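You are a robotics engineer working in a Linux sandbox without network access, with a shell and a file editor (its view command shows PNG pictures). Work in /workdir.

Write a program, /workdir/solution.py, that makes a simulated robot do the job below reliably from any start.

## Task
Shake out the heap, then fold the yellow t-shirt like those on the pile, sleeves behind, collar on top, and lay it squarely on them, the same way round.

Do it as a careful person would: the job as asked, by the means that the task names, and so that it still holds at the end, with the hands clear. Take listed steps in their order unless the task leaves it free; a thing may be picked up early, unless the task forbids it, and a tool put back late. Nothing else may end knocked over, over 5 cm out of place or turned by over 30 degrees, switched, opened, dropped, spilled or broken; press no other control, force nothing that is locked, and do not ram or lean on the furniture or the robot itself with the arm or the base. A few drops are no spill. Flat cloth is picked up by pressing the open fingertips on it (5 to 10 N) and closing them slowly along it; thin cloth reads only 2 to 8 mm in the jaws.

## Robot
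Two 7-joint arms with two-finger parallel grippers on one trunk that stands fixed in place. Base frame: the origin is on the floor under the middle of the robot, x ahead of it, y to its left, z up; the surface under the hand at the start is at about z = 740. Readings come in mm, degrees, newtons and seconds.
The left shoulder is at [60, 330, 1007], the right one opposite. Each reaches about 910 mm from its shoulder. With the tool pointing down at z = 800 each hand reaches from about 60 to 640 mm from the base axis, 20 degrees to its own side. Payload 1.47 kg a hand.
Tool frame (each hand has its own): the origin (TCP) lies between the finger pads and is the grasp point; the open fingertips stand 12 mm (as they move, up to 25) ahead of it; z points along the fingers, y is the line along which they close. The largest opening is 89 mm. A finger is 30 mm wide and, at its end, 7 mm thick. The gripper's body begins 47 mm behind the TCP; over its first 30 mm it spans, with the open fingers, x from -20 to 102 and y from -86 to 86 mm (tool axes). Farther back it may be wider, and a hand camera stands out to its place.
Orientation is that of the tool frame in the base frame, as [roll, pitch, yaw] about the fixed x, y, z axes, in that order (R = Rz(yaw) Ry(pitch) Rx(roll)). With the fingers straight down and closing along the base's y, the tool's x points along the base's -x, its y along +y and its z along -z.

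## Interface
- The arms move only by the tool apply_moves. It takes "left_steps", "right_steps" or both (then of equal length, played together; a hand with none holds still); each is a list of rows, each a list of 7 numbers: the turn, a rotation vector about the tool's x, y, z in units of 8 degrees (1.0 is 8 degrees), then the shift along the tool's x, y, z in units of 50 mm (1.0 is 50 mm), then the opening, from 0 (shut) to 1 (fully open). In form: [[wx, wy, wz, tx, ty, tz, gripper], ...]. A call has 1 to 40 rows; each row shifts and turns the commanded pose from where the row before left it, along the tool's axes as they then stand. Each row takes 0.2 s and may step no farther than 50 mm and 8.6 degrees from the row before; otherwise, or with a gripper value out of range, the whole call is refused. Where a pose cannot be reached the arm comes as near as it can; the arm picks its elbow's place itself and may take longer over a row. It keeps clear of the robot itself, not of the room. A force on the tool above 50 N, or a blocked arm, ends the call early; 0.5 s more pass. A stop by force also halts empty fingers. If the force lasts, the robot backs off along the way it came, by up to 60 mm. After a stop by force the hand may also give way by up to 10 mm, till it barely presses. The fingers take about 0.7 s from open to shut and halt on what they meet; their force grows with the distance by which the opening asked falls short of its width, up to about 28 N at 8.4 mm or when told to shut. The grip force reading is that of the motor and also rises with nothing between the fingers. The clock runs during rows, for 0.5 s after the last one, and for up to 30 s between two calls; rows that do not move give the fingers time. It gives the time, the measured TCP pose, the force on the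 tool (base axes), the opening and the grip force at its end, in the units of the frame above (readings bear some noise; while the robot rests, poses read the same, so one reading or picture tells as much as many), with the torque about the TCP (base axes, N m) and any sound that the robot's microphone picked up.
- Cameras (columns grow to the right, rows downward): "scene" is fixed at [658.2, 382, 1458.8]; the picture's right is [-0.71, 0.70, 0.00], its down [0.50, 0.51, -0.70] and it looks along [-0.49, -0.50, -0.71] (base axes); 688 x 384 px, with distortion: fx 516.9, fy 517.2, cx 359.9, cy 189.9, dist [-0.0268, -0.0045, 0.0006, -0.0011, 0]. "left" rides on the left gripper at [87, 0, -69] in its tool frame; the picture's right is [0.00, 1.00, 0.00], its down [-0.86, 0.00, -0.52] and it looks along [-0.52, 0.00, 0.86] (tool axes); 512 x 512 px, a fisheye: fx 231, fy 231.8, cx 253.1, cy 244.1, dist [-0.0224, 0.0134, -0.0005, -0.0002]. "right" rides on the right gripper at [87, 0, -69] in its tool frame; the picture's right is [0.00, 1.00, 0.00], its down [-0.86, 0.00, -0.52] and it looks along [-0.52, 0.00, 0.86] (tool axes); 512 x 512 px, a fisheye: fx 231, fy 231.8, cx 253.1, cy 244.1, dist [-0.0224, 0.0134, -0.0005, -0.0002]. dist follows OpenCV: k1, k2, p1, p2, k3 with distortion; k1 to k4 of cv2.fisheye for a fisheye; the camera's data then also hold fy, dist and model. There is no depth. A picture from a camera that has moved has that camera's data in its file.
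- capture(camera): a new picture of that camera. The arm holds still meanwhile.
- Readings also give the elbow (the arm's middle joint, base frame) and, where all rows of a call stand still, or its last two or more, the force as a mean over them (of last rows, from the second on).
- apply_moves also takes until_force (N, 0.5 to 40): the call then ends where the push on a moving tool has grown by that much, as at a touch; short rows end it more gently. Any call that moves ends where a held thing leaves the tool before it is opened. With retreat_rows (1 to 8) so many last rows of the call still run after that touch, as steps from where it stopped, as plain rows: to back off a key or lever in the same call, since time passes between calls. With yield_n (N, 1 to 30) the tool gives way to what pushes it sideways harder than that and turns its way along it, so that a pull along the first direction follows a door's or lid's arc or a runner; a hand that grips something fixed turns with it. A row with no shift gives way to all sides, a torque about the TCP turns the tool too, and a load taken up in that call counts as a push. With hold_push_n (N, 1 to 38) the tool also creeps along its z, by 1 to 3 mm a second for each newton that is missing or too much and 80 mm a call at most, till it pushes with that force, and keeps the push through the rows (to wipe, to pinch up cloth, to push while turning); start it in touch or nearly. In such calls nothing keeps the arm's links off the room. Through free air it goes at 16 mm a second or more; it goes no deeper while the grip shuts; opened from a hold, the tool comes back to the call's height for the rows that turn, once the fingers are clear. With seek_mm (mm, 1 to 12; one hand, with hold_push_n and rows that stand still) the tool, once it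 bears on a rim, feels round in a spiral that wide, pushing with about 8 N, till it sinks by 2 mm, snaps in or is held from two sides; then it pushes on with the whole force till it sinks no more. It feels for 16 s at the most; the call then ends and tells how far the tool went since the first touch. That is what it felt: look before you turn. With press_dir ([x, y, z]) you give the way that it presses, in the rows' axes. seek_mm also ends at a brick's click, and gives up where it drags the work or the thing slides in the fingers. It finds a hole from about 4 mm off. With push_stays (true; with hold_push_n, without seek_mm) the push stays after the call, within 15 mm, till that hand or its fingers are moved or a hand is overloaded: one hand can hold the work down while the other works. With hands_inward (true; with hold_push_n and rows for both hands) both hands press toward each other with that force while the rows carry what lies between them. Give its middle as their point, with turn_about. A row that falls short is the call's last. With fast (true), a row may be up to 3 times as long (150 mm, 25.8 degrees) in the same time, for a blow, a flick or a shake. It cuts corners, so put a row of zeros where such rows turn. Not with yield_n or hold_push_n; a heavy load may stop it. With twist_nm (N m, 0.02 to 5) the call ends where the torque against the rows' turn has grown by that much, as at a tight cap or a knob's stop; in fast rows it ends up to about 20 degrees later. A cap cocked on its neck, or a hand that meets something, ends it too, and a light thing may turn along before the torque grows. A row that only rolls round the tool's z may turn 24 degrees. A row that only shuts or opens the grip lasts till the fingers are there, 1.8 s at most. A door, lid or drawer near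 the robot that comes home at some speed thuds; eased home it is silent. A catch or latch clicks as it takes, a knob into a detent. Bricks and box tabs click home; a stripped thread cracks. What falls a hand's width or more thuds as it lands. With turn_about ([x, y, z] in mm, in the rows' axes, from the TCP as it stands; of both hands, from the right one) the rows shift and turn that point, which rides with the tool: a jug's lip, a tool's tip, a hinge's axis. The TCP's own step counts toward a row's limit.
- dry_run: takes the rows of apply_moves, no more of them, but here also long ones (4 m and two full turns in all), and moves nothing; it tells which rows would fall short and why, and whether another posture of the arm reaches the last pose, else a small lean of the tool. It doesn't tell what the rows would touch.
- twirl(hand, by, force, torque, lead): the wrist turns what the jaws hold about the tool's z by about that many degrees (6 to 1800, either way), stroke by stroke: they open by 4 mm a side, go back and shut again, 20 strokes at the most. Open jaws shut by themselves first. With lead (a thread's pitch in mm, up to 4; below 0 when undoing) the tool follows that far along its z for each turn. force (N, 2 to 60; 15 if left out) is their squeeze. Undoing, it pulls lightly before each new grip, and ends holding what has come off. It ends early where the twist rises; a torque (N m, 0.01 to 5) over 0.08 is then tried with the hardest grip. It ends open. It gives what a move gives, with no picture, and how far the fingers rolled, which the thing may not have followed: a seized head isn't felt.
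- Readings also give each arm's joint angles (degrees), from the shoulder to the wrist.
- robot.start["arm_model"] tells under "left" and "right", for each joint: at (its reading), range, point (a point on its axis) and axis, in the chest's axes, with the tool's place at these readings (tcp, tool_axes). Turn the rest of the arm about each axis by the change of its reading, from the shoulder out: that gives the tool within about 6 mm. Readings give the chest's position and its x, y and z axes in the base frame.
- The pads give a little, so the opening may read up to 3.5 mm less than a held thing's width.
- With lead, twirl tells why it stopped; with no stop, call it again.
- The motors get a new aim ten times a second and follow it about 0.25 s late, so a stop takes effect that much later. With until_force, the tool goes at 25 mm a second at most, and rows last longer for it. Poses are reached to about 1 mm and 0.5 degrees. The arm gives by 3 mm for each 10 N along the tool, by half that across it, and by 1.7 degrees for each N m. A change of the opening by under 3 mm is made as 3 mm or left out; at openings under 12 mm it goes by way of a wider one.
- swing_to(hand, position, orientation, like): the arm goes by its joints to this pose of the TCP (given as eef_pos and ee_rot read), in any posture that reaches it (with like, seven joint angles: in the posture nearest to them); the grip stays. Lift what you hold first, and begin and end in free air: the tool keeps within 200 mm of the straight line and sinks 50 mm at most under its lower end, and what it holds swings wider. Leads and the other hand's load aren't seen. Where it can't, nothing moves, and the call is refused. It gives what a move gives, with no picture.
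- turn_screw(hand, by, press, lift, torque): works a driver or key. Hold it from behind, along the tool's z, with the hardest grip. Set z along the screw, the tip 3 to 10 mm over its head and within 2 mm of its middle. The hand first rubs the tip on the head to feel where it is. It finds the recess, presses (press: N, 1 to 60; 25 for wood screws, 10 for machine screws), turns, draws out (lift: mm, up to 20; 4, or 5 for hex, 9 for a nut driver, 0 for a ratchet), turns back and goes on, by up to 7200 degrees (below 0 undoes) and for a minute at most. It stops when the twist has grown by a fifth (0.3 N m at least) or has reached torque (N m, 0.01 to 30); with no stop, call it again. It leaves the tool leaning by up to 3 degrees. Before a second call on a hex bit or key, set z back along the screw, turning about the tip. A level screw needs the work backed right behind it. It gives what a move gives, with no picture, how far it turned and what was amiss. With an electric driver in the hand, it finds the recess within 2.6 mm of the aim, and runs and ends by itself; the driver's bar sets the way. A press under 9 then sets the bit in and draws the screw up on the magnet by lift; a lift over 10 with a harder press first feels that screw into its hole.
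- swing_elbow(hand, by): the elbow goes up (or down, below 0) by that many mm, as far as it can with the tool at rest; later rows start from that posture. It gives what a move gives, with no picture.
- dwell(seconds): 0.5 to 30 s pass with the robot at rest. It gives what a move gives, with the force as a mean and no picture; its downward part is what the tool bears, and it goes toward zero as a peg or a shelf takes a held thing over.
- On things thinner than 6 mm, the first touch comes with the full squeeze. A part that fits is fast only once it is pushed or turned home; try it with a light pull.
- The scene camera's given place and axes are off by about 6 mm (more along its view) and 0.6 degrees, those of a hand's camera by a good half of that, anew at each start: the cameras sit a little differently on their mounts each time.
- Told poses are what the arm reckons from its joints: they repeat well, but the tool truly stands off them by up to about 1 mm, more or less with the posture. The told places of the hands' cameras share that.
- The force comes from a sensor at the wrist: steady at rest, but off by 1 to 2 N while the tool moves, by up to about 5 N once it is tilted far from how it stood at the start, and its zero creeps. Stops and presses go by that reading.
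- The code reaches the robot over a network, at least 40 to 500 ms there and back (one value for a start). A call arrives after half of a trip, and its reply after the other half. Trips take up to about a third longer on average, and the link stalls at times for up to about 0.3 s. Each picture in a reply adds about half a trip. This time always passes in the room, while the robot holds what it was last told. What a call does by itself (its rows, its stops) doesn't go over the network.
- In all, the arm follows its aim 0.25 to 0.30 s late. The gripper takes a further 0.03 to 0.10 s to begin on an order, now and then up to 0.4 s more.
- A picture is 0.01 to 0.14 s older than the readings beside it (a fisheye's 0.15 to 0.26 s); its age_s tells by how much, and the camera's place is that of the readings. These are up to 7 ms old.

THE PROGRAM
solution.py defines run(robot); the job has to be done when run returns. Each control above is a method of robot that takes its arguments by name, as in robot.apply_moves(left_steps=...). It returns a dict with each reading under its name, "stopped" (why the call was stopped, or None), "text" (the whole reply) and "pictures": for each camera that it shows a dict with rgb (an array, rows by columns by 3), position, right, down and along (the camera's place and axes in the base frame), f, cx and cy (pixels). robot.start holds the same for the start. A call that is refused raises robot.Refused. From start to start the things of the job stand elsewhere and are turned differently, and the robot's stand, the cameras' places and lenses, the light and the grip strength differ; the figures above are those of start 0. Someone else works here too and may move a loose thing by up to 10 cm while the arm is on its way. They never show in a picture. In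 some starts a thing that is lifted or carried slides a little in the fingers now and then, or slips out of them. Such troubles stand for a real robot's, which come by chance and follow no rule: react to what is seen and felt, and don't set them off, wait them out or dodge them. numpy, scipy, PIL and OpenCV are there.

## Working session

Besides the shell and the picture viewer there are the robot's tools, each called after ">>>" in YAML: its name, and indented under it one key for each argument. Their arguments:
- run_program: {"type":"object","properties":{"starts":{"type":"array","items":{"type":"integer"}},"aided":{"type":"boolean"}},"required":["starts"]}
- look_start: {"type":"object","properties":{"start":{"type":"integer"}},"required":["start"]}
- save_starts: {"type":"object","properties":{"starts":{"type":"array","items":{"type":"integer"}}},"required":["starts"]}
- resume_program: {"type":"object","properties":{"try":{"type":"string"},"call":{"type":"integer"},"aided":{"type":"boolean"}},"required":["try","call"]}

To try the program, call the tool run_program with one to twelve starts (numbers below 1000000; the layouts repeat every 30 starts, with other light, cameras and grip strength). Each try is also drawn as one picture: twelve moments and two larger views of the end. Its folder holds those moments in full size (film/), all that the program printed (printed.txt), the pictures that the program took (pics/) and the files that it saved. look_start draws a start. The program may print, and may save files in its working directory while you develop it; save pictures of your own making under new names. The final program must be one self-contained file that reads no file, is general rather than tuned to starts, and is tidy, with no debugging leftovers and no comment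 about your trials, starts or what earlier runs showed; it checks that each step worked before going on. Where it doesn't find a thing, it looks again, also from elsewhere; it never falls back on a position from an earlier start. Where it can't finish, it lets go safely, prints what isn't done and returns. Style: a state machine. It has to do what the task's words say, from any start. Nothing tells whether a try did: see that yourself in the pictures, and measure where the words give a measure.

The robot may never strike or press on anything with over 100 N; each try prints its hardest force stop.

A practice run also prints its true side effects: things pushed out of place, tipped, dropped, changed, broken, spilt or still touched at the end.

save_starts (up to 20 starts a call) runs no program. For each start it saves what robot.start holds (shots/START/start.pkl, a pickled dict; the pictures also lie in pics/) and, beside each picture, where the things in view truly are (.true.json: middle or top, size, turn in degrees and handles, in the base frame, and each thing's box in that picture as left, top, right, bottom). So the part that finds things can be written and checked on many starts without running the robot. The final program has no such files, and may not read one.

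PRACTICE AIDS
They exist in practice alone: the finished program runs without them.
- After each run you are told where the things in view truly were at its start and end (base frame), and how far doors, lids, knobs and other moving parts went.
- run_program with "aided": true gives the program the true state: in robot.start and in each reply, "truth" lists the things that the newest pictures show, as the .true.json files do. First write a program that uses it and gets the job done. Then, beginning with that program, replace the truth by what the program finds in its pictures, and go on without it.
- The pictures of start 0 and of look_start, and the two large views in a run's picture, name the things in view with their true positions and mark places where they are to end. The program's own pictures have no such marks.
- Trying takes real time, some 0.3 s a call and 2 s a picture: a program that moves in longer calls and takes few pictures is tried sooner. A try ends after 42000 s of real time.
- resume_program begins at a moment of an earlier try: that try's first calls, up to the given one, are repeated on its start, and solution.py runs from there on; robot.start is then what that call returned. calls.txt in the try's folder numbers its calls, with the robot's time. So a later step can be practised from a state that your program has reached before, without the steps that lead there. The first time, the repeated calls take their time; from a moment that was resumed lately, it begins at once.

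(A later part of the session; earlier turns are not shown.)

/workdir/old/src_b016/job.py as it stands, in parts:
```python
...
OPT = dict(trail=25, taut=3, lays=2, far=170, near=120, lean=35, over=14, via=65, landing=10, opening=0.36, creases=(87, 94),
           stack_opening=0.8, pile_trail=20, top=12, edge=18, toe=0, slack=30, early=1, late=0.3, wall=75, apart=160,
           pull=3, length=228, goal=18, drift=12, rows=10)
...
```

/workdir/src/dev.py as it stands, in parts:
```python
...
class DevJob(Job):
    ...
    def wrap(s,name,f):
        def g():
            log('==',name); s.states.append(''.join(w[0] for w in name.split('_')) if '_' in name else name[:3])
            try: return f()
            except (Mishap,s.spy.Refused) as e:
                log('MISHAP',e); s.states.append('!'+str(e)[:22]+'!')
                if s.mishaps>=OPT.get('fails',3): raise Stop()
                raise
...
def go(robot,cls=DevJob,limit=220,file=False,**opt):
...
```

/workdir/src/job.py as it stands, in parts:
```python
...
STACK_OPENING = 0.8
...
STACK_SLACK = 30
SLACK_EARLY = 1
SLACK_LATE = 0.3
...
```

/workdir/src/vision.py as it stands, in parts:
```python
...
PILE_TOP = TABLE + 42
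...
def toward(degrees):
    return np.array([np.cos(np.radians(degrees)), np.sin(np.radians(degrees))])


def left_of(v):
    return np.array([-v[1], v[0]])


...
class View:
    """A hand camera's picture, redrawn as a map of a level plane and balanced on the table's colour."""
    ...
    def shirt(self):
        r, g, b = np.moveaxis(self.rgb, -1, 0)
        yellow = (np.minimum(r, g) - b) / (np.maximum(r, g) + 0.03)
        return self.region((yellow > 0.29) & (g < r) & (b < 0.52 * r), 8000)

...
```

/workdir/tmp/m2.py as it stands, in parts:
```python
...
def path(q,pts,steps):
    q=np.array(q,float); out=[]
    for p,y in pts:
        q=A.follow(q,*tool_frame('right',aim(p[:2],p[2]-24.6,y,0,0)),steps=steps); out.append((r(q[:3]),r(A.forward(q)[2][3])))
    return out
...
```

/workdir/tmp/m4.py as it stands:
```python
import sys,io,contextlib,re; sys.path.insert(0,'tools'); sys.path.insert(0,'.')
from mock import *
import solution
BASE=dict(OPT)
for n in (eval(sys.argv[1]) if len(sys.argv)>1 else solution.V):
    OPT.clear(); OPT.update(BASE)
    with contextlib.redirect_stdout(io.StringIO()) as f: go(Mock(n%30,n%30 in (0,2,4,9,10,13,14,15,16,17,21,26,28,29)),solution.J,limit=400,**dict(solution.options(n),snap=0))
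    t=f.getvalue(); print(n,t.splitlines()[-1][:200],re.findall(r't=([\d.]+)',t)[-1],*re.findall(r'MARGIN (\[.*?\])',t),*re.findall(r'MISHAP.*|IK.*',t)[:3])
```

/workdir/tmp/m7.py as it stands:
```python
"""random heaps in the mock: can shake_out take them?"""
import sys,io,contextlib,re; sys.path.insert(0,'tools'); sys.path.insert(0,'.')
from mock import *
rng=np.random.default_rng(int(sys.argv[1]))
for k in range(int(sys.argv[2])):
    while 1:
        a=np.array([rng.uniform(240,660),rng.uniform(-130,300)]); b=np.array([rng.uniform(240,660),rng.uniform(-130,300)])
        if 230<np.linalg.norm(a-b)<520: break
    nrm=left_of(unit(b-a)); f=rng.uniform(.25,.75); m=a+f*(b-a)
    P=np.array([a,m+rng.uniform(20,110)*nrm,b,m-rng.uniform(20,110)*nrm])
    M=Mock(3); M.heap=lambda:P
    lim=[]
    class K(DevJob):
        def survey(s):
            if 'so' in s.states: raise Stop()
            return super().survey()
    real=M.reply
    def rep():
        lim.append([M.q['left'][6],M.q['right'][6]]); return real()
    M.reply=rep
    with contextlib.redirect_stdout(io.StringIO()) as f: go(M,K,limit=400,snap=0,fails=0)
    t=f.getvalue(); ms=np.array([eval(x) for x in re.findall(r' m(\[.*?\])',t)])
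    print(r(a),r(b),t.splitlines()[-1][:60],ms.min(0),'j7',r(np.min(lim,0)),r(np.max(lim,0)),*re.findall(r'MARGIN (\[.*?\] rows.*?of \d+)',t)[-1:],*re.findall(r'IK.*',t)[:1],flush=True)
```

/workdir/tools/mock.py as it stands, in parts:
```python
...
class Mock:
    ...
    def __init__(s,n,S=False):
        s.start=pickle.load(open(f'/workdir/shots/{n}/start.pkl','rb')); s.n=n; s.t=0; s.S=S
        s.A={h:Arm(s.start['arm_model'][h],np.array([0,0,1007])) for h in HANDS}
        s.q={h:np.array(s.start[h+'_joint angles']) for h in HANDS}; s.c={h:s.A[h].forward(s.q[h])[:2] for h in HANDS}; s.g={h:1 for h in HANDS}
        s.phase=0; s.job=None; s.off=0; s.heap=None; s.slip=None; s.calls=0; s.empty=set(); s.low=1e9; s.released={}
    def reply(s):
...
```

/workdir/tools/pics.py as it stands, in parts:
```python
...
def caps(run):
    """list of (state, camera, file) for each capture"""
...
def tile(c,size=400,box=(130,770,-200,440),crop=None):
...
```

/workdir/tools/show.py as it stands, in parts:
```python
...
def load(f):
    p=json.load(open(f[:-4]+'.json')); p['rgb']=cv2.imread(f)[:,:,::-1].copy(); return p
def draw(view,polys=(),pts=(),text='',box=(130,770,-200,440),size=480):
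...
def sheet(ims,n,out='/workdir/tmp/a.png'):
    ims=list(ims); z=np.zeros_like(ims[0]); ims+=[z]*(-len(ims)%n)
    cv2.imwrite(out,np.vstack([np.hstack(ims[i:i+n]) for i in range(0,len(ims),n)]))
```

```bash
cd /workdir; sed -i "s/s.states.append(''.join(w\[0\] for w in name.split('_')) if '_' in name else name\[:3\])/s.states.append(''.join(w[0] for w in name.split('_')) if '_' in name else 'beg' if name=='start' else name[:3])/" src/dev.py
time (python tmp/m7.py 1 25 > tmp/o1.txt 2>&1 & python tmp/m7.py 2 25 > tmp/o2.txt 2>&1; wait); cat tmp/o1.txt tmp/o2.txt
```

```text
[471, -118] [556, 101] beg so TIME [53 98] j7 [-134, 15] [34, 51]
[356, -61] [647, 92] beg so TIME [108  92] j7 [-134, 15] [34, 125]
[497, 264] [257, 97] beg so TIME [70 82] j7 [-134, 15] [34, 140]
[598, 125] [349, 231] beg so TIME [57 88] j7 [-134, -16] [91, 41]
[320, 215] [320, -95] beg so TIME [127  98] j7 [-134, 15] [34, 53]
[438, -12] [243, 148] beg so TIME [50 92] j7 [-134, -6] [90, 43]
[330, 145] [578, 284] beg so TIME [31 89] j7 [-134, 15] [34, 146]
[561, 170] [294, 32] beg so TIME [81 81] j7 [-134, 15] [34, 146]
[459, 3] [406, 275] beg so TIME [94 97] j7 [-134, 15] [34, 43]
[452, -123] [447, 288] beg so TIME [194  98] j7 [-134, 15] [34, 37]
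[328, 259] [247, 1] beg so TIME [90 95] j7 [-134, 15] [34, 84]
[346, -98] [644, 102] beg so TIME [141  95] j7 [-134, 15] [34, 115]
[254, -50] [523, 115] beg so TIME [102  85] j7 [-134, 15] [34, 121]
[466, 64] [642, 280] beg so TIME [50 98] j7 [-134, 15] [34, 95]
[634, -120] [290, 25] beg so TIME [135  88] j7 [-134, -44] [125, 38]
[513, 131] [254, 55] beg so TIME [42 67] j7 [-134, 15] [34, 158]
[435, 250] [373, -121] beg so TIME [152  98] j7 [-134, 15] [34, 54]
[645, 194] [382, -73] beg so TIME [165  98] j7 [-134, 15] [34, 90]
[416, -95] [629, 138] beg so TIME [107  98] j7 [-134, 15] [34, 95]
[279, 142] [499, -116] beg so TIME [138  93] j7 [-134, -4] [81, 38]
[522, 168] [309, -120] beg so TIME [125  97] j7 [-134, 15] [34, 90]
[450, 53] [482, 286] beg so TIME [51 98] j7 [-134, 15] [34, 55]
[653, -129] [394, -105] beg !the shirt is not in si! TIME [194  98] j7 [-134, 15] [34, 15]
[274, -13] [482, 216] beg so TIME [108  87] j7 [-134, 15] [34, 123]
[553, -75] [579, 227] beg so TIME [116  94] j7 [-134, 15] [34, 41]
[350, -2] [582, -90] beg so TIME [34 88] j7 [-134, -29] [133, 43]
[263, -12] [516, 112] beg so TIME [65 75] j7 [-134, 15] [34, 146]
[614, 203] [374, 267] beg so !the arms have no room ! TIME [ 0 98] j7 [-134, -27] [81, 15] [-27, 267] rows [8, 0] of 8
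[284, -43] [611, 162] beg so TIME [155  90] j7 [-134, 15] [34, 131]
[282, -113] [535, 66] beg so TIME [99 90] j7 [-134, 15] [34, 107]
[287, -121] [590, -87] beg so TIME [57 86] j7 [-134, 15] [34, 125]
[529, 109] [258, -3] beg so TIME [72 73] j7 [-134, 15] [34, 163]
[264, 292] [427, 7] beg so TIME [109  96] j7 [-134, 15] [46, 39]
[622, 284] [265, -40] beg so TIME [183  93] j7 [-134, 15] [34, 130]
[318, 66] [521, 258] beg so TIME [73 92] j7 [-134, 15] [34, 120]
[650, 134] [276, -20] beg so TIME [138  88] j7 [-134, 15] [34, 142]
[241, 260] [522, -42] beg so TIME [165  93] j7 [-134, -1] [62, 37]
[289, 286] [636, -25] beg so TIME [194  91] j7 [-134, -16] [68, 37]
[531, 253] [341, -64] beg so TIME [174  98] j7 [-134, 15] [34, 84]
[538, 188] [649, -15] beg so TIME [40 89] j7 [-134, 11] [45, 44]
[513, 279] [304, 93] beg so TIME [70 90] j7 [-134, 15] [34, 126]
[549, 249] [287, -46] beg so TIME [188  97] j7 [-134, 15] [34, 104]
[246, 209] [546, 261] beg so TIME [19 79] j7 [-134, 15] [34, 165]
[359, 80] [614, -25] beg so TIME [52 87] j7 [-134, -28] [116, 41]
[439, -52] [576, 134] beg so TIME [41 98] j7 [-134, 15] [34, 76]
[522, 185] [351, -125] beg so TIME [124  98] j7 [-134, 15] [34, 87]
[305, 56] [491, 295] beg so TIME [104  96] j7 [-134, 15] [34, 106]
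[259, 138] [447, -25] beg so TIME [49 93] j7 [-134, 1] [90, 43]
[635, 136] [307, -19] beg so TIME [116  89] j7 [-134, 15] [34, 136]
[366, -106] [557, 26] beg !the shirt is not in si! TIME [194  98] j7 [-134, 15] [34, 15]
real	0m34.215s
user	1m4.943s
sys	0m0.655s
```

```bash
cd /workdir; cat > solution.py <<'E'
import sys; sys.path.insert(0,'/workdir/src')
from dev import *
def v(o,s,e=1,l=.3,**k): return dict(STACK_OPENING=o,STACK_SLACK=s,SLACK_EARLY=e,SLACK_LATE=l,**k)
V={61:v(.8,30),63:v(1,30),65:v(.8,0),67:v(1,0),68:v(.8,45),71:v(.55,45),72:v(.8,30,0),78:v(.8,30,1,0),82:v(.8,30,1,.8),85:v(.8,20),
   79:dict(jumble=1),83:dict(jumble=1)}
class J(DevJob):
    def survey(s):
        nxt=super().survey()
        if OPT.get('jumble') and 'fet' not in s.states: return s.fetch
        return nxt
def options(n): return V.get(n,{})
def run(robot):
    go(robot,J,limit=158,file=True,**options(int(os.getcwd().split('start')[-1])))
E
sed -i 's/; s.heap=None/; s.heap=None/' tools/mock.py; time (python tmp/m4.py "(61,63,65,67,68,71)" > tmp/o1.txt & python tmp/m4.py "(72,78,82,85,79,83)" > tmp/o2.txt; wait); cat tmp/o1.txt tmp/o2.txt; mkdir -p old/src_b017; cp src/*.py old/src_b017/
```

```text
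61 beg so spr spr fs sta ins RESULT None along [-111, 113] sides [(93, -93), (93, -93), (92, -92)] pile [223, 188] 121.4
63 beg so spr spr fs sta ins RESULT None along [-111, 112] sides [(93, -93), (93, -93), (93, -93)] pile [222, 188] 121.2
65 beg so spr spr fs sta ins RESULT None along [-110, 112] sides [(92, -92), (92, -92), (92, -92)] pile [222, 186] 121.2
67 beg so spr spr fs sta ins RESULT None along [-110, 113] sides [(92, -92), (92, -93), (92, -92)] pile [222, 187] 120.8
68 beg so spr spr fs sta ins RESULT None along [-111, 113] sides [(93, -93), (93, -93), (93, -93)] pile [223, 188] 121.8
71 beg so spr spr fs sta ins RESULT None along [-110, 113] sides [(92, -91), (92, -92), (91, -92)] pile [222, 186] 121.6
72 beg so spr spr fs sta ins RESULT None along [-111, 113] sides [(92, -92), (93, -93), (93, -93)] pile [223, 188] 121.4
78 beg so spr spr fs sta ins RESULT None along [-110, 113] sides [(93, -91), (92, -92), (92, -93)] pile [222, 188] 121.8
82 beg so spr spr fs sta ins RESULT None along [-111, 113] sides [(92, -93), (93, -93), (93, -93)] pile [223, 188] 122.0
85 beg so spr spr fs sta ins RESULT None along [-110, 112] sides [(93, -92), (92, -93), (92, -92)] pile [222, 187] 121.2
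79 beg fet do so spr spr fs sta ins RESULT None along [-111, 112] sides [(93, -92), (92, -92), (93, -93)] pile [222, 187] 139.4
83 beg fet do so spr spr fs sta ins RESULT None along [-111, 113] sides [(93, -92), (93, -93), (93, -93)] pile [223, 188] 140.4
real	0m34.787s
user	1m8.024s
sys	0m0.370s
```

>>> run_program:
  starts: [61,63,65,67,68,71,72,78,82,85,79,83]
  aided: true

```text
start 61: the program ran to its end; ended at 142 s after 61 calls; force stops 0; side effects: none; picture: runs/017_start61/film.png
truly, at the start (base frame, mm): yellow t-shirt middle [396.0, 76.0, 772.0], its own corners (two of the hem, then the upper outer ends) [[317.0, 72.0, 741.0], [389.0, 80.0, 741.0], [445.0, -22.0, 741.0], [341.0, 153.0, 741.0]], the middle of its top edge [480.0, 54.0, 745.0], 21% lying open; stone caddy middle [624.0, 357.0, 751.0], turned -90.0 degrees; bamboo tray middle [373.0, 487.0, 751.0], turned -90.0 degrees; green soap bar middle [578.0, 497.0, 754.0], turned -82.0 degrees; wooden pot brush middle [663.0, 492.0, 774.0], turned -90.0 degrees; sink stopper middle [583.0, 587.0, 757.0], turned -90.0 degrees; steel pourer middle [728.0, 437.0, 761.0], turned -90.0 degrees; folded green t-shirt middle [393.0, -307.0, 771.0], turned -96.0 degrees; folded blue t-shirt middle [403.0, -310.0, 750.0], turned -99.0 degrees; amber soap bottle middle [668.0, 577.0, 787.0], turned -90.0 degrees
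truly, at the end (base frame, mm): yellow t-shirt middle [379.0, -306.0, 796.0], its own corners (two of the hem, then the upper outer ends) [[453.0, -255.0, 801.0], [448.0, -372.0, 794.0], [442.0, -313.0, 791.0], [411.0, -314.0, 805.0]], the middle of its top edge [496.0, -326.0, 783.0], 28% lying open; folded green t-shirt middle [388.0, -306.0, 771.0], turned -96.0 degrees; folded blue t-shirt middle [398.0, -309.0, 750.0], turned -99.0 degrees; red towel middle [630.0, -296.0, 764.0], its own corners [[577.0, -316.0, 744.0], [630.0, -410.0, 743.0], [638.0, -285.0, 825.0], [677.0, -128.0, 741.0]], 20% lying open
The shirt lies folded on the pile.
beg so spr spr fs sta ins RESULT None along [-116, 120] sides [(88, -85), (89, -96), (88, -83)] pile [215, 178]

start 63: the program ran to its end; ended at 161 s after 68 calls; force stops 0; side effects: kid tee is still touched; picture: runs/017_start63/film.png
truly, at the start (base frame, mm): yellow t-shirt middle [396.0, 76.0, 772.0], its own corners (two of the hem, then the upper outer ends) [[317.0, 72.0, 741.0], [389.0, 80.0, 741.0], [445.0, -22.0, 741.0], [341.0, 153.0, 741.0]], the middle of its top edge [480.0, 54.0, 745.0], 21% lying open; bamboo tray middle [373.0, 487.0, 751.0], turned -90.0 degrees; stone caddy middle [625.0, 357.0, 751.0], turned -90.0 degrees; folded green t-shirt middle [401.0, -233.0, 771.0], turned -99.0 degrees; green soap bar middle [578.0, 497.0, 754.0], turned -82.0 degrees; folded blue t-shirt middle [411.0, -236.0, 750.0], turned -102.0 degrees; wooden pot brush middle [663.0, 492.0, 774.0], turned -90.0 degrees; sink stopper middle [583.0, 587.0, 757.0], turned -90.0 degrees; steel pourer middle [728.0, 437.0, 761.0], turned -90.0 degrees; amber soap bottle middle [668.0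, 577.0, 787.0], turned -90.0 degrees
truly, at the end (base frame, mm): yellow t-shirt middle [368.0, -228.0, 795.0], its own corners (two of the hem, then the upper outer ends) [[411.0, -225.0, 783.0], [423.0, -261.0, 787.0], [423.0, -201.0, 798.0], [404.0, -257.0, 787.0]], the middle of its top edge [490.0, -253.0, 798.0], 26% lying open; folded green t-shirt middle [394.0, -233.0, 771.0], turned -99.0 degrees; folded blue t-shirt middle [404.0, -236.0, 750.0], turned -102.0 degrees; red towel middle [630.0, -296.0, 764.0], its own corners [[577.0, -316.0, 744.0], [630.0, -410.0, 743.0], [638.0, -286.0, 825.0], [676.0, -129.0, 741.0]], 20% lying open; bamboo tray middle [373.0, 487.0, 751.0], turned -90.0 degrees
truly, parts that move: brown starter box lid flap turns from 90 (shut) to 0 (open) degrees: 0 at the start, 0 to 0 on the way, 0 at the end
inspect: the edges of the shirt are off those of the pile
beg so spr spr fs sta ins RESULT FAULT along [-138, 103] sides [(88, -98), (86, -95), (85, -88)] pile [219, 181] fet TIME

start 65: the program ran to its end; ended at 140 s after 61 calls; force stops 0; side effects: none; picture: runs/017_start65/film.png
truly, at the start (base frame, mm): yellow t-shirt middle [396.0, 76.0, 772.0], its own corners (two of the hem, then the upper outer ends) [[317.0, 72.0, 741.0], [389.0, 80.0, 741.0], [445.0, -22.0, 741.0], [341.0, 153.0, 741.0]], the middle of its top edge [480.0, 54.0, 745.0], 21% lying open; folded green t-shirt middle [364.0, -243.0, 771.0], turned -106.0 degrees; folded blue t-shirt middle [373.0, -242.0, 750.0], turned -109.0 degrees; red towel middle [630.0, -296.0, 765.0], its own corners [[577.0, -316.0, 744.0], [630.0, -410.0, 743.0], [625.0, -278.0, 816.0], [676.0, -128.0, 741.0]], 20% lying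 open; bamboo tray middle [373.0, 487.0, 751.0], turned -90.0 degrees; stone caddy middle [624.0, 357.0, 751.0], turned -90.0 degrees; green soap bar middle [578.0, 497.0, 754.0], turned -82.0 degrees
truly, at the end (base frame, mm): yellow t-shirt middle [352.0, -242.0, 795.0], its own corners (two of the hem, then the upper outer ends) [[440.0, -208.0, 787.0], [410.0, -335.0, 794.0], [417.0, -241.0, 802.0], [417.0, -259.0, 790.0]], the middle of its top edge [463.0, -283.0, 783.0], 31% lying open; folded green t-shirt middle [360.0, -242.0, 771.0], turned -107.0 degrees; folded blue t-shirt middle [370.0, -241.0, 750.0], turned -109.0 degrees; red towel middle [630.0, -296.0, 765.0], its own corners [[577.0, -316.0, 744.0], [630.0, -410.0, 743.0], [625.0, -278.0, 816.0], [676.0, -128.0, 741.0]], 20% lying open
truly, parts that move: brown starter box lid flap turns from 90 (shut) to 0 (open) degrees: 0 at the start, 0 to 0 on the way, 0 at the end
The shirt lies folded on the pile.
beg so spr spr fs sta ins RESULT None along [-121, 120] sides [(105, -99), (99, -103), (92, -93)] pile [220, 182]

start 67: the program ran to its end; ended at 159 s after 72 calls; force stops 0; side effects: none; picture: runs/017_start67/film.png
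truly, at the start (base frame, mm): yellow t-shirt middle [396.0, 76.0, 772.0], its own corners (two of the hem, then the upper outer ends) [[317.0, 72.0, 741.0], [389.0, 80.0, 741.0], [445.0, -22.0, 741.0], [341.0, 153.0, 741.0]], the middle of its top edge [480.0, 54.0, 745.0], 21% lying open; stone caddy middle [624.0, 357.0, 751.0], turned -90.0 degrees; green soap bar middle [578.0, 497.0, 754.0], turned -82.0 degrees; folded green t-shirt middle [339.0, -279.0, 771.0], turned -82.0 degrees; bamboo tray middle [373.0, 487.0, 751.0], turned -90.0 degrees; folded blue t-shirt middle [350.0, -268.0, 750.0], turned -84.0 degrees; wooden pot brush middle [663.0, 492.0, 774.0], turned -90.0 degrees; sink stopper middle [583.0, 587.0, 757.0], turned -90.0 degrees; steel pourer middle [728.0, 437.0, 761.0], turned -90.0 degrees; amber soap bottle middle [668.0, 577.0, 787.0], turned -90.0 degrees; red towel middle [630.0, -296.0, 765.0], its own corners [[577.0, -316.0, 744.0], [630.0, -410.0, 743.0], [625.0, -278.0, 816.0], [676.0, -128.0, 741.0]], 20% lying open
truly, at the end (base frame, mm): yellow t-shirt middle [335.0, 85.0, 761.0], its own corners (two of the hem, then the upper outer ends) [[410.0, 87.0, 741.0], [470.0, 80.0, 757.0], [322.0, 102.0, 783.0], [415.0, 107.0, 782.0]], the middle of its top edge [364.0, 115.0, 790.0], 21% lying open; folded green t-shirt middle [335.0, -279.0, 771.0], turned -81.0 degrees; folded blue t-shirt middle [347.0, -268.0, 750.0], turned -84.0 degrees; red towel middle [630.0, -296.0, 765.0], its own corners [[577.0, -316.0, 744.0], [630.0, -410.0, 743.0], [625.0, -278.0, 816.0], [676.0, -128.0, 741.0]], 20% lying open
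truly, parts that move: brown starter box lid flap turns from 90 (shut) to 0 (open) degrees: 0 at the start, 0 to 0 on the way, 0 at the end
inspect: the edges of the shirt are off those of the pile
beg so spr spr fs sta ins RESULT FAULT along [-143, 116] sides [(95, -112), (92, -106), (82, -94)] pile [217, 180] fet do TIME

start 68: the program ran to its end; ended at 158 s after 67 calls; force stops 0; side effects: kid tee is still touched; picture: runs/017_start68/film.png
truly, at the start (base frame, mm): yellow t-shirt middle [396.0, 76.0, 772.0], its own corners (two of the hem, then the upper outer ends) [[317.0, 72.0, 741.0], [389.0, 80.0, 741.0], [445.0, -22.0, 741.0], [341.0, 153.0, 741.0]], the middle of its top edge [480.0, 54.0, 745.0], 21% lying open; folded green t-shirt middle [352.0, -363.0, 771.0], turned -99.0 degrees; folded blue t-shirt middle [362.0, -366.0, 750.0], turned -102.0 degrees; stone caddy middle [625.0, 357.0, 751.0], turned -90.0 degrees; bamboo tray middle [373.0, 487.0, 751.0], turned -90.0 degrees; red towel middle [629.0, -296.0, 765.0], its own corners [[577.0, -316.0, 744.0], [630.0, -410.0, 743.0], [625.0, -278.0, 816.0], [676.0, -129.0, 741.0]], 20% lying open
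truly, at the end (base frame, mm): yellow t-shirt middle [330.0, -360.0, 795.0], its own corners (two of the hem, then the upper outer ends) [[410.0, -361.0, 787.0], [351.0, -401.0, 788.0], [387.0, -345.0, 794.0], [360.0, -395.0, 783.0]], the middle of its top edge [449.0, -373.0, 785.0], 26% lying open; folded green t-shirt middle [350.0, -362.0, 771.0], turned -99.0 degrees; folded blue t-shirt middle [360.0, -365.0, 750.0], turned -102.0 degrees; red towel middle [629.0, -296.0, 765.0], its own corners [[577.0, -316.0, 744.0], [630.0, -410.0, 743.0], [625.0, -278.0, 816.0], [676.0, -129.0, 741.0]], 20% lying open; bamboo tray middle [373.0, 487.0, 751.0], turned -90.0 degrees
inspect: the edges of the shirt are off those of the pile
beg so spr spr fs sta ins RESULT FAULT along [-138, 116] sides [(88, -97), (90, -98), (92, -91)] pile [218, 181] fet TIME

start 71: the program ran to its end; ended at 151 s after 60 calls; force stops 0; side effects: none; picture: runs/017_start71/film.png
truly, at the start (base frame, mm): yellow t-shirt middle [396.0, 76.0, 772.0], its own corners (two of the hem, then the upper outer ends) [[317.0, 72.0, 741.0], [389.0, 80.0, 741.0], [445.0, -22.0, 741.0], [341.0, 153.0, 741.0]], the middle of its top edge [480.0, 54.0, 745.0], 21% lying open; folded green t-shirt middle [392.0, -305.0, 771.0], turned -85.0 degrees; folded blue t-shirt middle [404.0, -298.0, 750.0], turned -88.0 degrees; bamboo tray middle [373.0, 487.0, 751.0], turned -90.0 degrees; red towel middle [629.0, -296.0, 765.0], its own corners [[577.0, -316.0, 744.0], [630.0, -410.0, 743.0], [625.0, -278.0, 816.0], [676.0, -129.0, 741.0]], 20% lying open; stone caddy middle [625.0, 357.0, 751.0], turned -90.0 degrees; green soap bar middle [578.0, 497.0, 754.0], turned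 -82.0 degrees; wooden pot brush middle [663.0, 492.0, 774.0], turned -90.0 degrees
truly, at the end (base frame, mm): yellow t-shirt middle [384.0, -309.0, 797.0], its own corners (two of the hem, then the upper outer ends) [[412.0, -275.0, 796.0], [449.0, -320.0, 786.0], [446.0, -258.0, 790.0], [433.0, -308.0, 783.0]], the middle of its top edge [510.0, -321.0, 778.0], 29% lying open; folded green t-shirt middle [389.0, -306.0, 771.0], turned -85.0 degrees; folded blue t-shirt middle [401.0, -298.0, 750.0], turned -88.0 degrees; red towel middle [630.0, -296.0, 764.0], its own corners [[577.0, -316.0, 744.0], [630.0, -410.0, 743.0], [638.0, -286.0, 825.0], [676.0, -129.0, 741.0]], 20% lying open
The shirt lies folded on the pile.
beg so spr spr fs sta ins RESULT None along [-115, 126] sides [(89, -107), (86, -103), (84, -91)] pile [219, 182]

start 72: the program ran to its end; ended at 159 s after 69 calls; force stops 0; side effects: kid tee is still touched; picture: runs/017_start72/film.png
truly, at the start (base frame, mm): yellow t-shirt middle [396.0, 76.0, 772.0], its own corners (two of the hem, then the upper outer ends) [[317.0, 72.0, 741.0], [389.0, 80.0, 741.0], [445.0, -22.0, 741.0], [341.0, 153.0, 741.0]], the middle of its top edge [480.0, 54.0, 745.0], 21% lying open; folded green t-shirt middle [370.0, -237.0, 771.0], turned -104.0 degrees; folded blue t-shirt middle [380.0, -237.0, 750.0], turned -107.0 degrees; red towel middle [630.0, -296.0, 765.0], its own corners [[577.0, -316.0, 744.0], [630.0, -410.0, 743.0], [625.0, -278.0, 816.0], [676.0, -128.0, 741.0]], 20% lying open; bamboo tray middle [373.0, 487.0, 751.0], turned -90.0 degrees; stone caddy middle [624.0, 357.0, 751.0], turned -90.0 degrees
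truly, at the end (base frame, mm): yellow t-shirt middle [359.0, 85.0, 760.0], its own corners (two of the hem, then the upper outer ends) [[519.0, 92.0, 758.0], [426.0, 103.0, 741.0], [456.0, 38.0, 763.0], [300.0, 104.0, 772.0]], the middle of its top edge [354.0, 107.0, 777.0], 21% lying open; folded blue t-shirt middle [379.0, -237.0, 750.0], turned -107.0 degrees; folded green t-shirt middle [369.0, -237.0, 771.0], turned -104.0 degrees; bamboo tray middle [373.0, 487.0, 751.0], turned -90.0 degrees; stone caddy middle [624.0, 357.0, 751.0], turned -90.0 degrees
truly, parts that move: brown starter box lid flap turns from 90 (shut) to 0 (open) degrees: 0 at the start, 0 to 0 on the way, 0 at the end
inspect: the edges of the shirt are off those of the pile
beg so spr spr fs sta ins RESULT FAULT along [-122, 122] sides [(109, -118), (107, -114), (101, -102)] pile [219, 182] fet do TIME

start 78: the program ran to its end; ended at 142 s after 60 calls; force stops 0; side effects: none; picture: runs/017_start78/film.png
truly, at the start (base frame, mm): yellow t-shirt middle [396.0, 76.0, 772.0], its own corners (two of the hem, then the upper outer ends) [[317.0, 72.0, 741.0], [389.0, 80.0, 741.0], [445.0, -22.0, 741.0], [341.0, 153.0, 741.0]], the middle of its top edge [480.0, 54.0, 745.0], 21% lying open; red towel middle [630.0, -296.0, 765.0], its own corners [[577.0, -316.0, 744.0], [630.0, -410.0, 743.0], [625.0, -278.0, 816.0], [676.0, -128.0, 741.0]], 20% lying open; bamboo tray middle [373.0, 487.0, 751.0], turned -90.0 degrees; stone caddy middle [624.0, 357.0, 751.0], turned -90.0 degrees; folded green t-shirt middle [360.0, -386.0, 771.0], turned -89.0 degrees; folded blue t-shirt middle [370.0, -382.0, 750.0], turned -92.0 degrees; green soap bar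 middle [578.0, 497.0, 754.0], turned -82.0 degrees
truly, at the end (base frame, mm): yellow t-shirt middle [340.0, -390.0, 796.0], its own corners (two of the hem, then the upper outer ends) [[386.0, -333.0, 803.0], [389.0, -440.0, 795.0], [406.0, -363.0, 799.0], [386.0, -437.0, 796.0]], the middle of its top edge [461.0, -391.0, 783.0], 30% lying open; folded green t-shirt middle [355.0, -387.0, 771.0], turned -89.0 degrees; folded blue t-shirt middle [365.0, -382.0, 750.0], turned -91.0 degrees; red towel middle [630.0, -296.0, 765.0], its own corners [[577.0, -316.0, 744.0], [630.0, -410.0, 743.0], [625.0, -278.0, 816.0], [676.0, -128.0, 741.0]], 20% lying open
The shirt lies folded on the pile.
beg so spr spr fs sta ins RESULT None along [-127, 117] sides [(89, -99), (86, -102), (86, -90)] pile [217, 179]

start 82: the program ran to its end; ended at 155 s after 61 calls; force stops 0; side effects: none; picture: runs/017_start82/film.png
truly, at the start (base frame, mm): yellow t-shirt middle [396.0, 76.0, 772.0], its own corners (two of the hem, then the upper outer ends) [[317.0, 72.0, 741.0], [389.0, 80.0, 741.0], [445.0, -22.0, 741.0], [341.0, 153.0, 741.0]], the middle of its top edge [480.0, 54.0, 745.0], 21% lying open; stone caddy middle [625.0, 357.0, 751.0], turned -90.0 degrees; green soap bar middle [578.0, 497.0, 754.0], turned -82.0 degrees; wooden pot brush middle [663.0, 492.0, 774.0], turned -90.0 degrees; bamboo tray middle [373.0, 487.0, 751.0], turned -90.0 degrees; steel pourer middle [728.0, 437.0, 761.0], turned -90.0 degrees; amber soap bottle middle [668.0, 577.0, 787.0], turned -90.0 degrees; sink stopper middle [583.0, 587.0, 757.0], turned -90.0 degrees; folded green t-shirt middle [385.0, -344.0, 771.0], turned -67.0 degrees;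 folded blue t-shirt middle [393.0, -337.0, 750.0], turned -70.0 degrees; caddy leaflet middle [877.0, 437.0, 873.0], turned -90.0 degrees
truly, at the end (base frame, mm): yellow t-shirt middle [367.0, -352.0, 796.0], its own corners (two of the hem, then the upper outer ends) [[404.0, -304.0, 795.0], [442.0, -381.0, 796.0], [424.0, -316.0, 798.0], [409.0, -334.0, 783.0]], the middle of its top edge [490.0, -307.0, 783.0], 32% lying open; folded green t-shirt middle [381.0, -346.0, 771.0], turned -68.0 degrees; folded blue t-shirt middle [389.0, -339.0, 750.0], turned -70.0 degrees; red towel middle [630.0, -296.0, 764.0], its own corners [[577.0, -316.0, 744.0], [630.0, -410.0, 743.0], [638.0, -285.0, 825.0], [676.0, -129.0, 741.0]], 20% lying open
The shirt lies folded on the pile.
beg so spr spr fs sta ins RESULT None along [-125, 124] sides [(101, -97), (98, -100), (95, -97)] pile [220, 183]

start 85: the program ran to its end; ended at 150 s after 61 calls; force stops 0; side effects: none; picture: runs/017_start85/film.png
truly, at the start (base frame, mm): yellow t-shirt middle [396.0, 76.0, 772.0], its own corners (two of the hem, then the upper outer ends) [[317.0, 72.0, 741.0], [389.0, 80.0, 741.0], [445.0, -22.0, 741.0], [341.0, 153.0, 741.0]], the middle of its top edge [480.0, 54.0, 745.0], 21% lying open; folded green t-shirt middle [393.0, -301.0, 771.0], turned -58.0 degrees; folded blue t-shirt middle [398.0, -295.0, 750.0], turned -61.0 degrees; bamboo tray middle [373.0, 487.0, 751.0], turned -90.0 degrees; stone caddy middle [624.0, 357.0, 751.0], turned -90.0 degrees; green soap bar middle [578.0, 497.0, 754.0], turned -82.0 degrees; red towel middle [630.0, -296.0, 765.0], its own corners [[577.0, -316.0, 744.0], [630.0, -410.0, 743.0], [625.0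, -278.0, 816.0], [676.0, -128.0, 741.0]], 20% lying open
truly, at the end (base frame, mm): yellow t-shirt middle [377.0, -308.0, 796.0], its own corners (two of the hem, then the upper outer ends) [[413.0, -222.0, 783.0], [443.0, -310.0, 802.0], [429.0, -264.0, 784.0], [425.0, -294.0, 789.0]], the middle of its top edge [478.0, -235.0, 783.0], 31% lying open; folded green t-shirt middle [388.0, -303.0, 771.0], turned -59.0 degrees; folded blue t-shirt middle [393.0, -298.0, 750.0], turned -61.0 degrees; red towel middle [630.0, -296.0, 764.0], its own corners [[577.0, -316.0, 744.0], [630.0, -410.0, 743.0], [639.0, -285.0, 825.0], [677.0, -128.0, 741.0]], 20% lying open
truly, parts that move: brown starter box lid flap turns from 90 (shut) to 0 (open) degrees: 0 at the start, 0 to 0 on the way, 0 at the end
The shirt lies folded on the pile.
beg so spr spr fs sta ins RESULT None along [-122, 120] sides [(102, -93), (104, -89), (88, -89)] pile [217, 181]

start 79: the program ran to its end; ended at 159 s after 62 calls; force stops 0; side effects: kid tee is still touched; picture: runs/017_start79/film.png
truly, at the start (base frame, mm): yellow t-shirt middle [396.0, 76.0, 772.0], its own corners (two of the hem, then the upper outer ends) [[317.0, 72.0, 741.0], [389.0, 80.0, 741.0], [445.0, -22.0, 741.0], [341.0, 153.0, 741.0]], the middle of its top edge [480.0, 54.0, 745.0], 21% lying open; bamboo tray middle [373.0, 487.0, 751.0], turned -90.0 degrees; stone caddy middle [625.0, 357.0, 751.0], turned -90.0 degrees; green soap bar middle [578.0, 497.0, 754.0], turned -82.0 degrees; wooden pot brush middle [663.0, 492.0, 774.0], turned -90.0 degrees; sink stopper middle [583.0, 587.0, 757.0], turned -90.0 degrees; folded green t-shirt middle [371.0, -354.0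, 771.0], turned -107.0 degrees; steel pourer middle [728.0, 437.0, 761.0], turned -90.0 degrees; amber soap bottle middle [668.0, 577.0, 787.0], turned -90.0 degrees; folded blue t-shirt middle [381.0, -352.0, 750.0], turned -110.0 degrees
truly, at the end (base frame, mm): yellow t-shirt middle [429.0, 75.0, 745.0], its own corners (two of the hem, then the upper outer ends) [[259.0, 241.0, 754.0], [283.0, -71.0, 755.0], [491.0, -77.0, 741.0], [521.0, 280.0, 741.0]], the middle of its top edge [624.0, 59.0, 742.0], 85% lying open; bamboo tray middle [373.0, 487.0, 751.0], turned -90.0 degrees; folded green t-shirt middle [371.0, -354.0, 771.0], turned -107.0 degrees; folded blue t-shirt middle [381.0, -352.0, 750.0], turned -110.0 degrees; stone caddy middle [625.0, 357.0, 751.0], turned -90.0 degrees; green soap bar middle [578.0, 497.0, 754.0], turned -82.0 degrees
truly, parts that move: brown starter box lid flap turns from 90 (shut) to 0 (open) degrees: 0 at the start, 0 to 0 on the way, 0 at the end
shake_out: a pinch took no cloth
beg fet do so !a pinch took no cloth! rec so so spr spr TIME

start 83: the program ran to its end; ended at 150 s after 66 calls; force stops 1, the hardest at 50 N; side effects: kid pile is still touched; kid tee is still touched; picture: runs/017_start83/film.png
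truly, at the start (base frame, mm): yellow t-shirt middle [396.0, 76.0, 772.0], its own corners (two of the hem, then the upper outer ends) [[317.0, 72.0, 741.0], [389.0, 80.0, 741.0], [445.0, -22.0, 741.0], [341.0, 153.0, 741.0]], the middle of its top edge [480.0, 54.0, 745.0], 21% lying open; folded green t-shirt middle [384.0, -230.0, 771.0], turned -86.0 degrees; folded blue t-shirt middle [396.0, -224.0, 750.0], turned -88.0 degrees; stone caddy middle [624.0, 357.0, 751.0], turned -90.0 degrees; bamboo tray middle [373.0, 487.0, 751.0], turned -90.0 degrees
truly, at the end (base frame, mm): yellow t-shirt middle [347.0, 138.0, 755.0], its own corners (two of the hem, then the upper outer ends) [[306.0, -2.0, 745.0], [305.0, 16.0, 742.0], [413.0, 148.0, 741.0], [350.0, 280.0, 769.0]], the middle of its top edge [352.0, 283.0, 743.0], 37% lying open; folded green t-shirt middle [385.0, -231.0, 771.0], turned -85.0 degrees; folded blue t-shirt middle [396.0, -224.0, 750.0], turned -88.0 degrees; stone caddy middle [624.0, 357.0, 751.0], turned -90.0 degrees; bamboo tray middle [373.0, 487.0, 751.0], turned -90.0 degrees; red towel middle [630.0, -296.0, 765.0], its own corners [[577.0, -316.0, 744.0], [630.0, -410.0, 743.0], [625.0, -278.0, 816.0], [676.0, -128.0, 741.0]], 20% lying open; green soap bar middle [578.0, 497.0, 754.0], turned -82.0 degrees; steel pourer middle [728.0, 437.0, 761.0], turned -90.0 degrees; wooden pot brush middle [663.0, 492.0, 774.0], turned -90.0 degrees
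truly, parts that move: brown starter box lid flap turns from 90 (shut) to 0 (open) degrees: 0 at the start, 0 to 0 on the way, 0 at the end
shake_out: the cloth slipped out of a hand
shake_out: the cloth slipped out of a hand
shake_out: the cloth slipped out of a hand
beg fet do so !the cloth slipped out ! rec do so !the cloth slipped out ! rec do so !the cloth slipped out ! rec do so so !a move ended early! TIME
```

```bash
cd /workdir; cat > tmp/v6.py <<'E'
"""strip / hang / final scene / final top sheet"""
import sys; sys.path.insert(0,'/workdir/tools')
from pics import *
b=sys.argv[1]; ims=[]; S=int(sys.argv[4]) if len(sys.argv)>4 else 250
def crop(f,S):
    im=cv2.imread(f); h=cv2.cvtColor(im,cv2.COLOR_BGR2HSV); m=ndimage.binary_opening((h[...,0]>14)&(h[...,0]<28)&(h[...,1]>175),iterations=2)
    l,k=ndimage.label(m)
    if not k: return cv2.resize(im,(S,S))
    m=l==1+np.argmax(np.bincount(l.ravel())[1:]); y,x=np.nonzero(m); R=int(max(np.ptp(y),np.ptp(x))*.6+14); cx,cy=(x.min()+x.max())//2,(y.min()+y.max())//2
    im=cv2.copyMakeBorder(im,R,R,R,R,0)[cy:cy+2*R,cx:cx+2*R]; return cv2.resize(cv2.convertScaleAbs(im,alpha=1.5),(S,S),interpolation=cv2.INTER_CUBIC)
for n in eval(sys.argv[2]):
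    C=caps(f'/workdir/runs/{b}_start{n}'); t=open(f'/workdir/runs/{b}_start{n}/log.txt').read()
    i=[k for k,c in enumerate(C) if c[0]=='stack']
    if not i: continue
    row=[tile(C[i[0]-3],S,box=(190,710,-160,360)),tile(C[i[0]-1],S,box=(190,710,-160,360))]
    row+=[crop(c[2],S) for c in C[i[0]:] if c[1]=='scene'][:2]
    ins=[c for c in C if c[0]=='inspect' and c[1]=='right']
    if ins:
        v=View(load(ins[0][2]),PILE_TOP+12); y=v.shirt().centre
        T=json.loads(re.findall(r'TRUTH (.*)',t)[0]); g=[x for x in T if 'green' in x['name']]; Y=[x for x in T if 'yellow' in x['name']][0]
        P=[]; pts=[]
        if g:
            a=toward(g[0]['yaw']+90); A=np.array([a,left_of(a)]); c=np.array(g[0]['centre'][:2]); P=[(c+np.array([(1,1),(1,-1),(-1,-1),(-1,1)])*(114.5,94.5)@A,(255,0,0))]
            pts=[(p[:2],(0,0,255)) for p in Y['corners']+[Y['neck']]]+[(p[:2],(0,255,0)) for p in Y['own_corners']]
            loc=lambda p:np.round(np.r_[(np.array(p[:2])-c)@A.T,p[2]-782]).astype(int).tolist()
            m=re.findall(r'carry.*pile \[(.*?)\] (\S+)',t)[0]
            print(n,list(eval(t.splitlines()[0]).values()),'corners',*[loc(p) for p in Y['corners']],'neck',loc(Y['neck']),'top',Y['top_z'],'pile err',loc(eval(m[0])+(0,))[:2],round(float(m[1])-g[0]['yaw']-90,1))
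        row.append(np.ascontiguousarray(draw(v,P,pts,text=str(n),box=(int(y[0])-160,int(y[0])+160,int(y[1])-160,int(y[1])+160),size=S)))
    row=[cv2.resize(t,(S,S)) for t in row]; row+=[np.zeros((S,S,3),'u1')]*(5-len(row)); ims+=row
sheet(ims,5,'/workdir/tmp/%s.png'%sys.argv[3])
E
python tmp/v6.py 017 "(61,63,65,67,68)" a 330;  python tmp/v6.py 017 "(71,72,78,82,85)" b 330; for n in 61 63 65 67 68 71 72 78 82 85; do echo $n $(grep -h "lies \|carry" runs/017_start$n/log.txt | sed 's/lies.*off/off/') $(grep -B1 carry runs/017_start$n/log.txt | grep -o "g[0-9.]*" ); done
```

```text
61 [0.8, 30, 1, 0.3] corners [-108, -82, 14] [119, -78, 7] [101, 86, 7] [-106, 82, 16] neck [109, -9, 1] top 820.0 pile err [8, -3] 1.0
63 [1, 30, 1, 0.3] corners [-123, -87, 14] [91, -95, 9] [83, 89, 1] [-119, 83, 14] neck [94, -7, 1] top 821.0 pile err [6, 0] 0.7
65 [0.8, 0, 1, 0.3] corners [-104, -97, 21] [112, -88, 5] [95, 98, 9] [-104, 83, 21] neck [110, -9, 1] top 817.0 pile err [8, 1] 1.8
67 [1, 0, 1, 0.3] corners [-118, 81, 16] [-122, -88, 8] [92, -115, -2] [89, 93, 5] neck [105, -7, 1] top 814.0 pile err [3, -2] 0.4
68 [0.8, 45, 1, 0.3] corners [-113, -96, 10] [92, -95, 14] [104, 80, 10] [-114, 85, 21] neck [102, 1, 1] top 823.0 pile err [0, 0] 1.4
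71 [0.55, 45, 1, 0.3] corners [-104, 74, 14] [-105, -77, 21] [116, -105, 0] [89, 92, 11] neck [119, -25, -4] top 825.0 pile err [3, 5] 0.3
72 [0.8, 30, 0, 0.3] corners [-117, -100, 11] [87, -120, -3] [84, 112, -13] [-118, 95, 15] neck [105, 8, 1] top 810.0 pile err [-2, 6] 1.3
78 [0.8, 30, 1, 0] corners [-109, 89, 22] [-118, -83, 21] [102, -90, 17] [104, 84, 0] neck [106, -6, 1] top 819.0 pile err [2, 9] 0.2
82 [0.8, 30, 1, 0.8] corners [-116, 89, 11] [-111, -93, 9] [110, -93, 3] [100, 103, 4] neck [116, -5, 1] top 817.0 pile err [1, 4] 1.1
85 [0.8, 20, 1, 0.3] corners [-110, 85, 19] [-101, -94, 9] [110, -79, 9] [89, 107, -5] neck [112, 12, 1] top 818.0 pile err [6, 1] 1.6
61 off [22, 13] off [6, 0] carry [449, 74] -1 133 231 pile [396, -310] -5.0 [215, 178] g7.7 g7.7
63 off [11, 4] off [2, 4] carry [443, 91] -2 135 235 pile [400, -234] -8.3 [219, 181] g9.0 g8.6
65 off [15, 4] off [6, 3] carry [449, 102] 0 145 236 pile [368, -243] -15.2 [220, 182] g8.1 g8.4
67 off [15, 11] off [6, 6] carry [435, 85] -1 139 233 pile [338, -281] 9.4 [217, 180] g8.1 g7.8
68 off [5, 2] off [11, 14] carry [446, 75] 1 143 234 pile [350, -362] -7.6 [218, 181] g8.8 g8.8
71 off [24, 19] off [2, -1] carry [449, 93] -1 134 235 pile [392, -301] 5.3 [219, 182] g6.8 g7.8
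72 off [2, 0] off [21, 10] carry [428, 110] -1 160 235 pile [368, -231] -12.7 [219, 182] g8.4 g8.0
78 off [8, 7] off [9, 9] carry [436, 91] 1 136 233 pile [357, -378] 1.2 [217, 179] g8.2 g8.2
82 off [13, 8] off [11, 6] carry [443, 78] -1 149 236 pile [380, -342] 23.1 [220, 183] g8.0 g7.2
85 off [22, 8] off [9, 4] carry [446, 75] -5 142 233 pile [393, -299] 32.6 [217, 181] g6.7 g8.0
```

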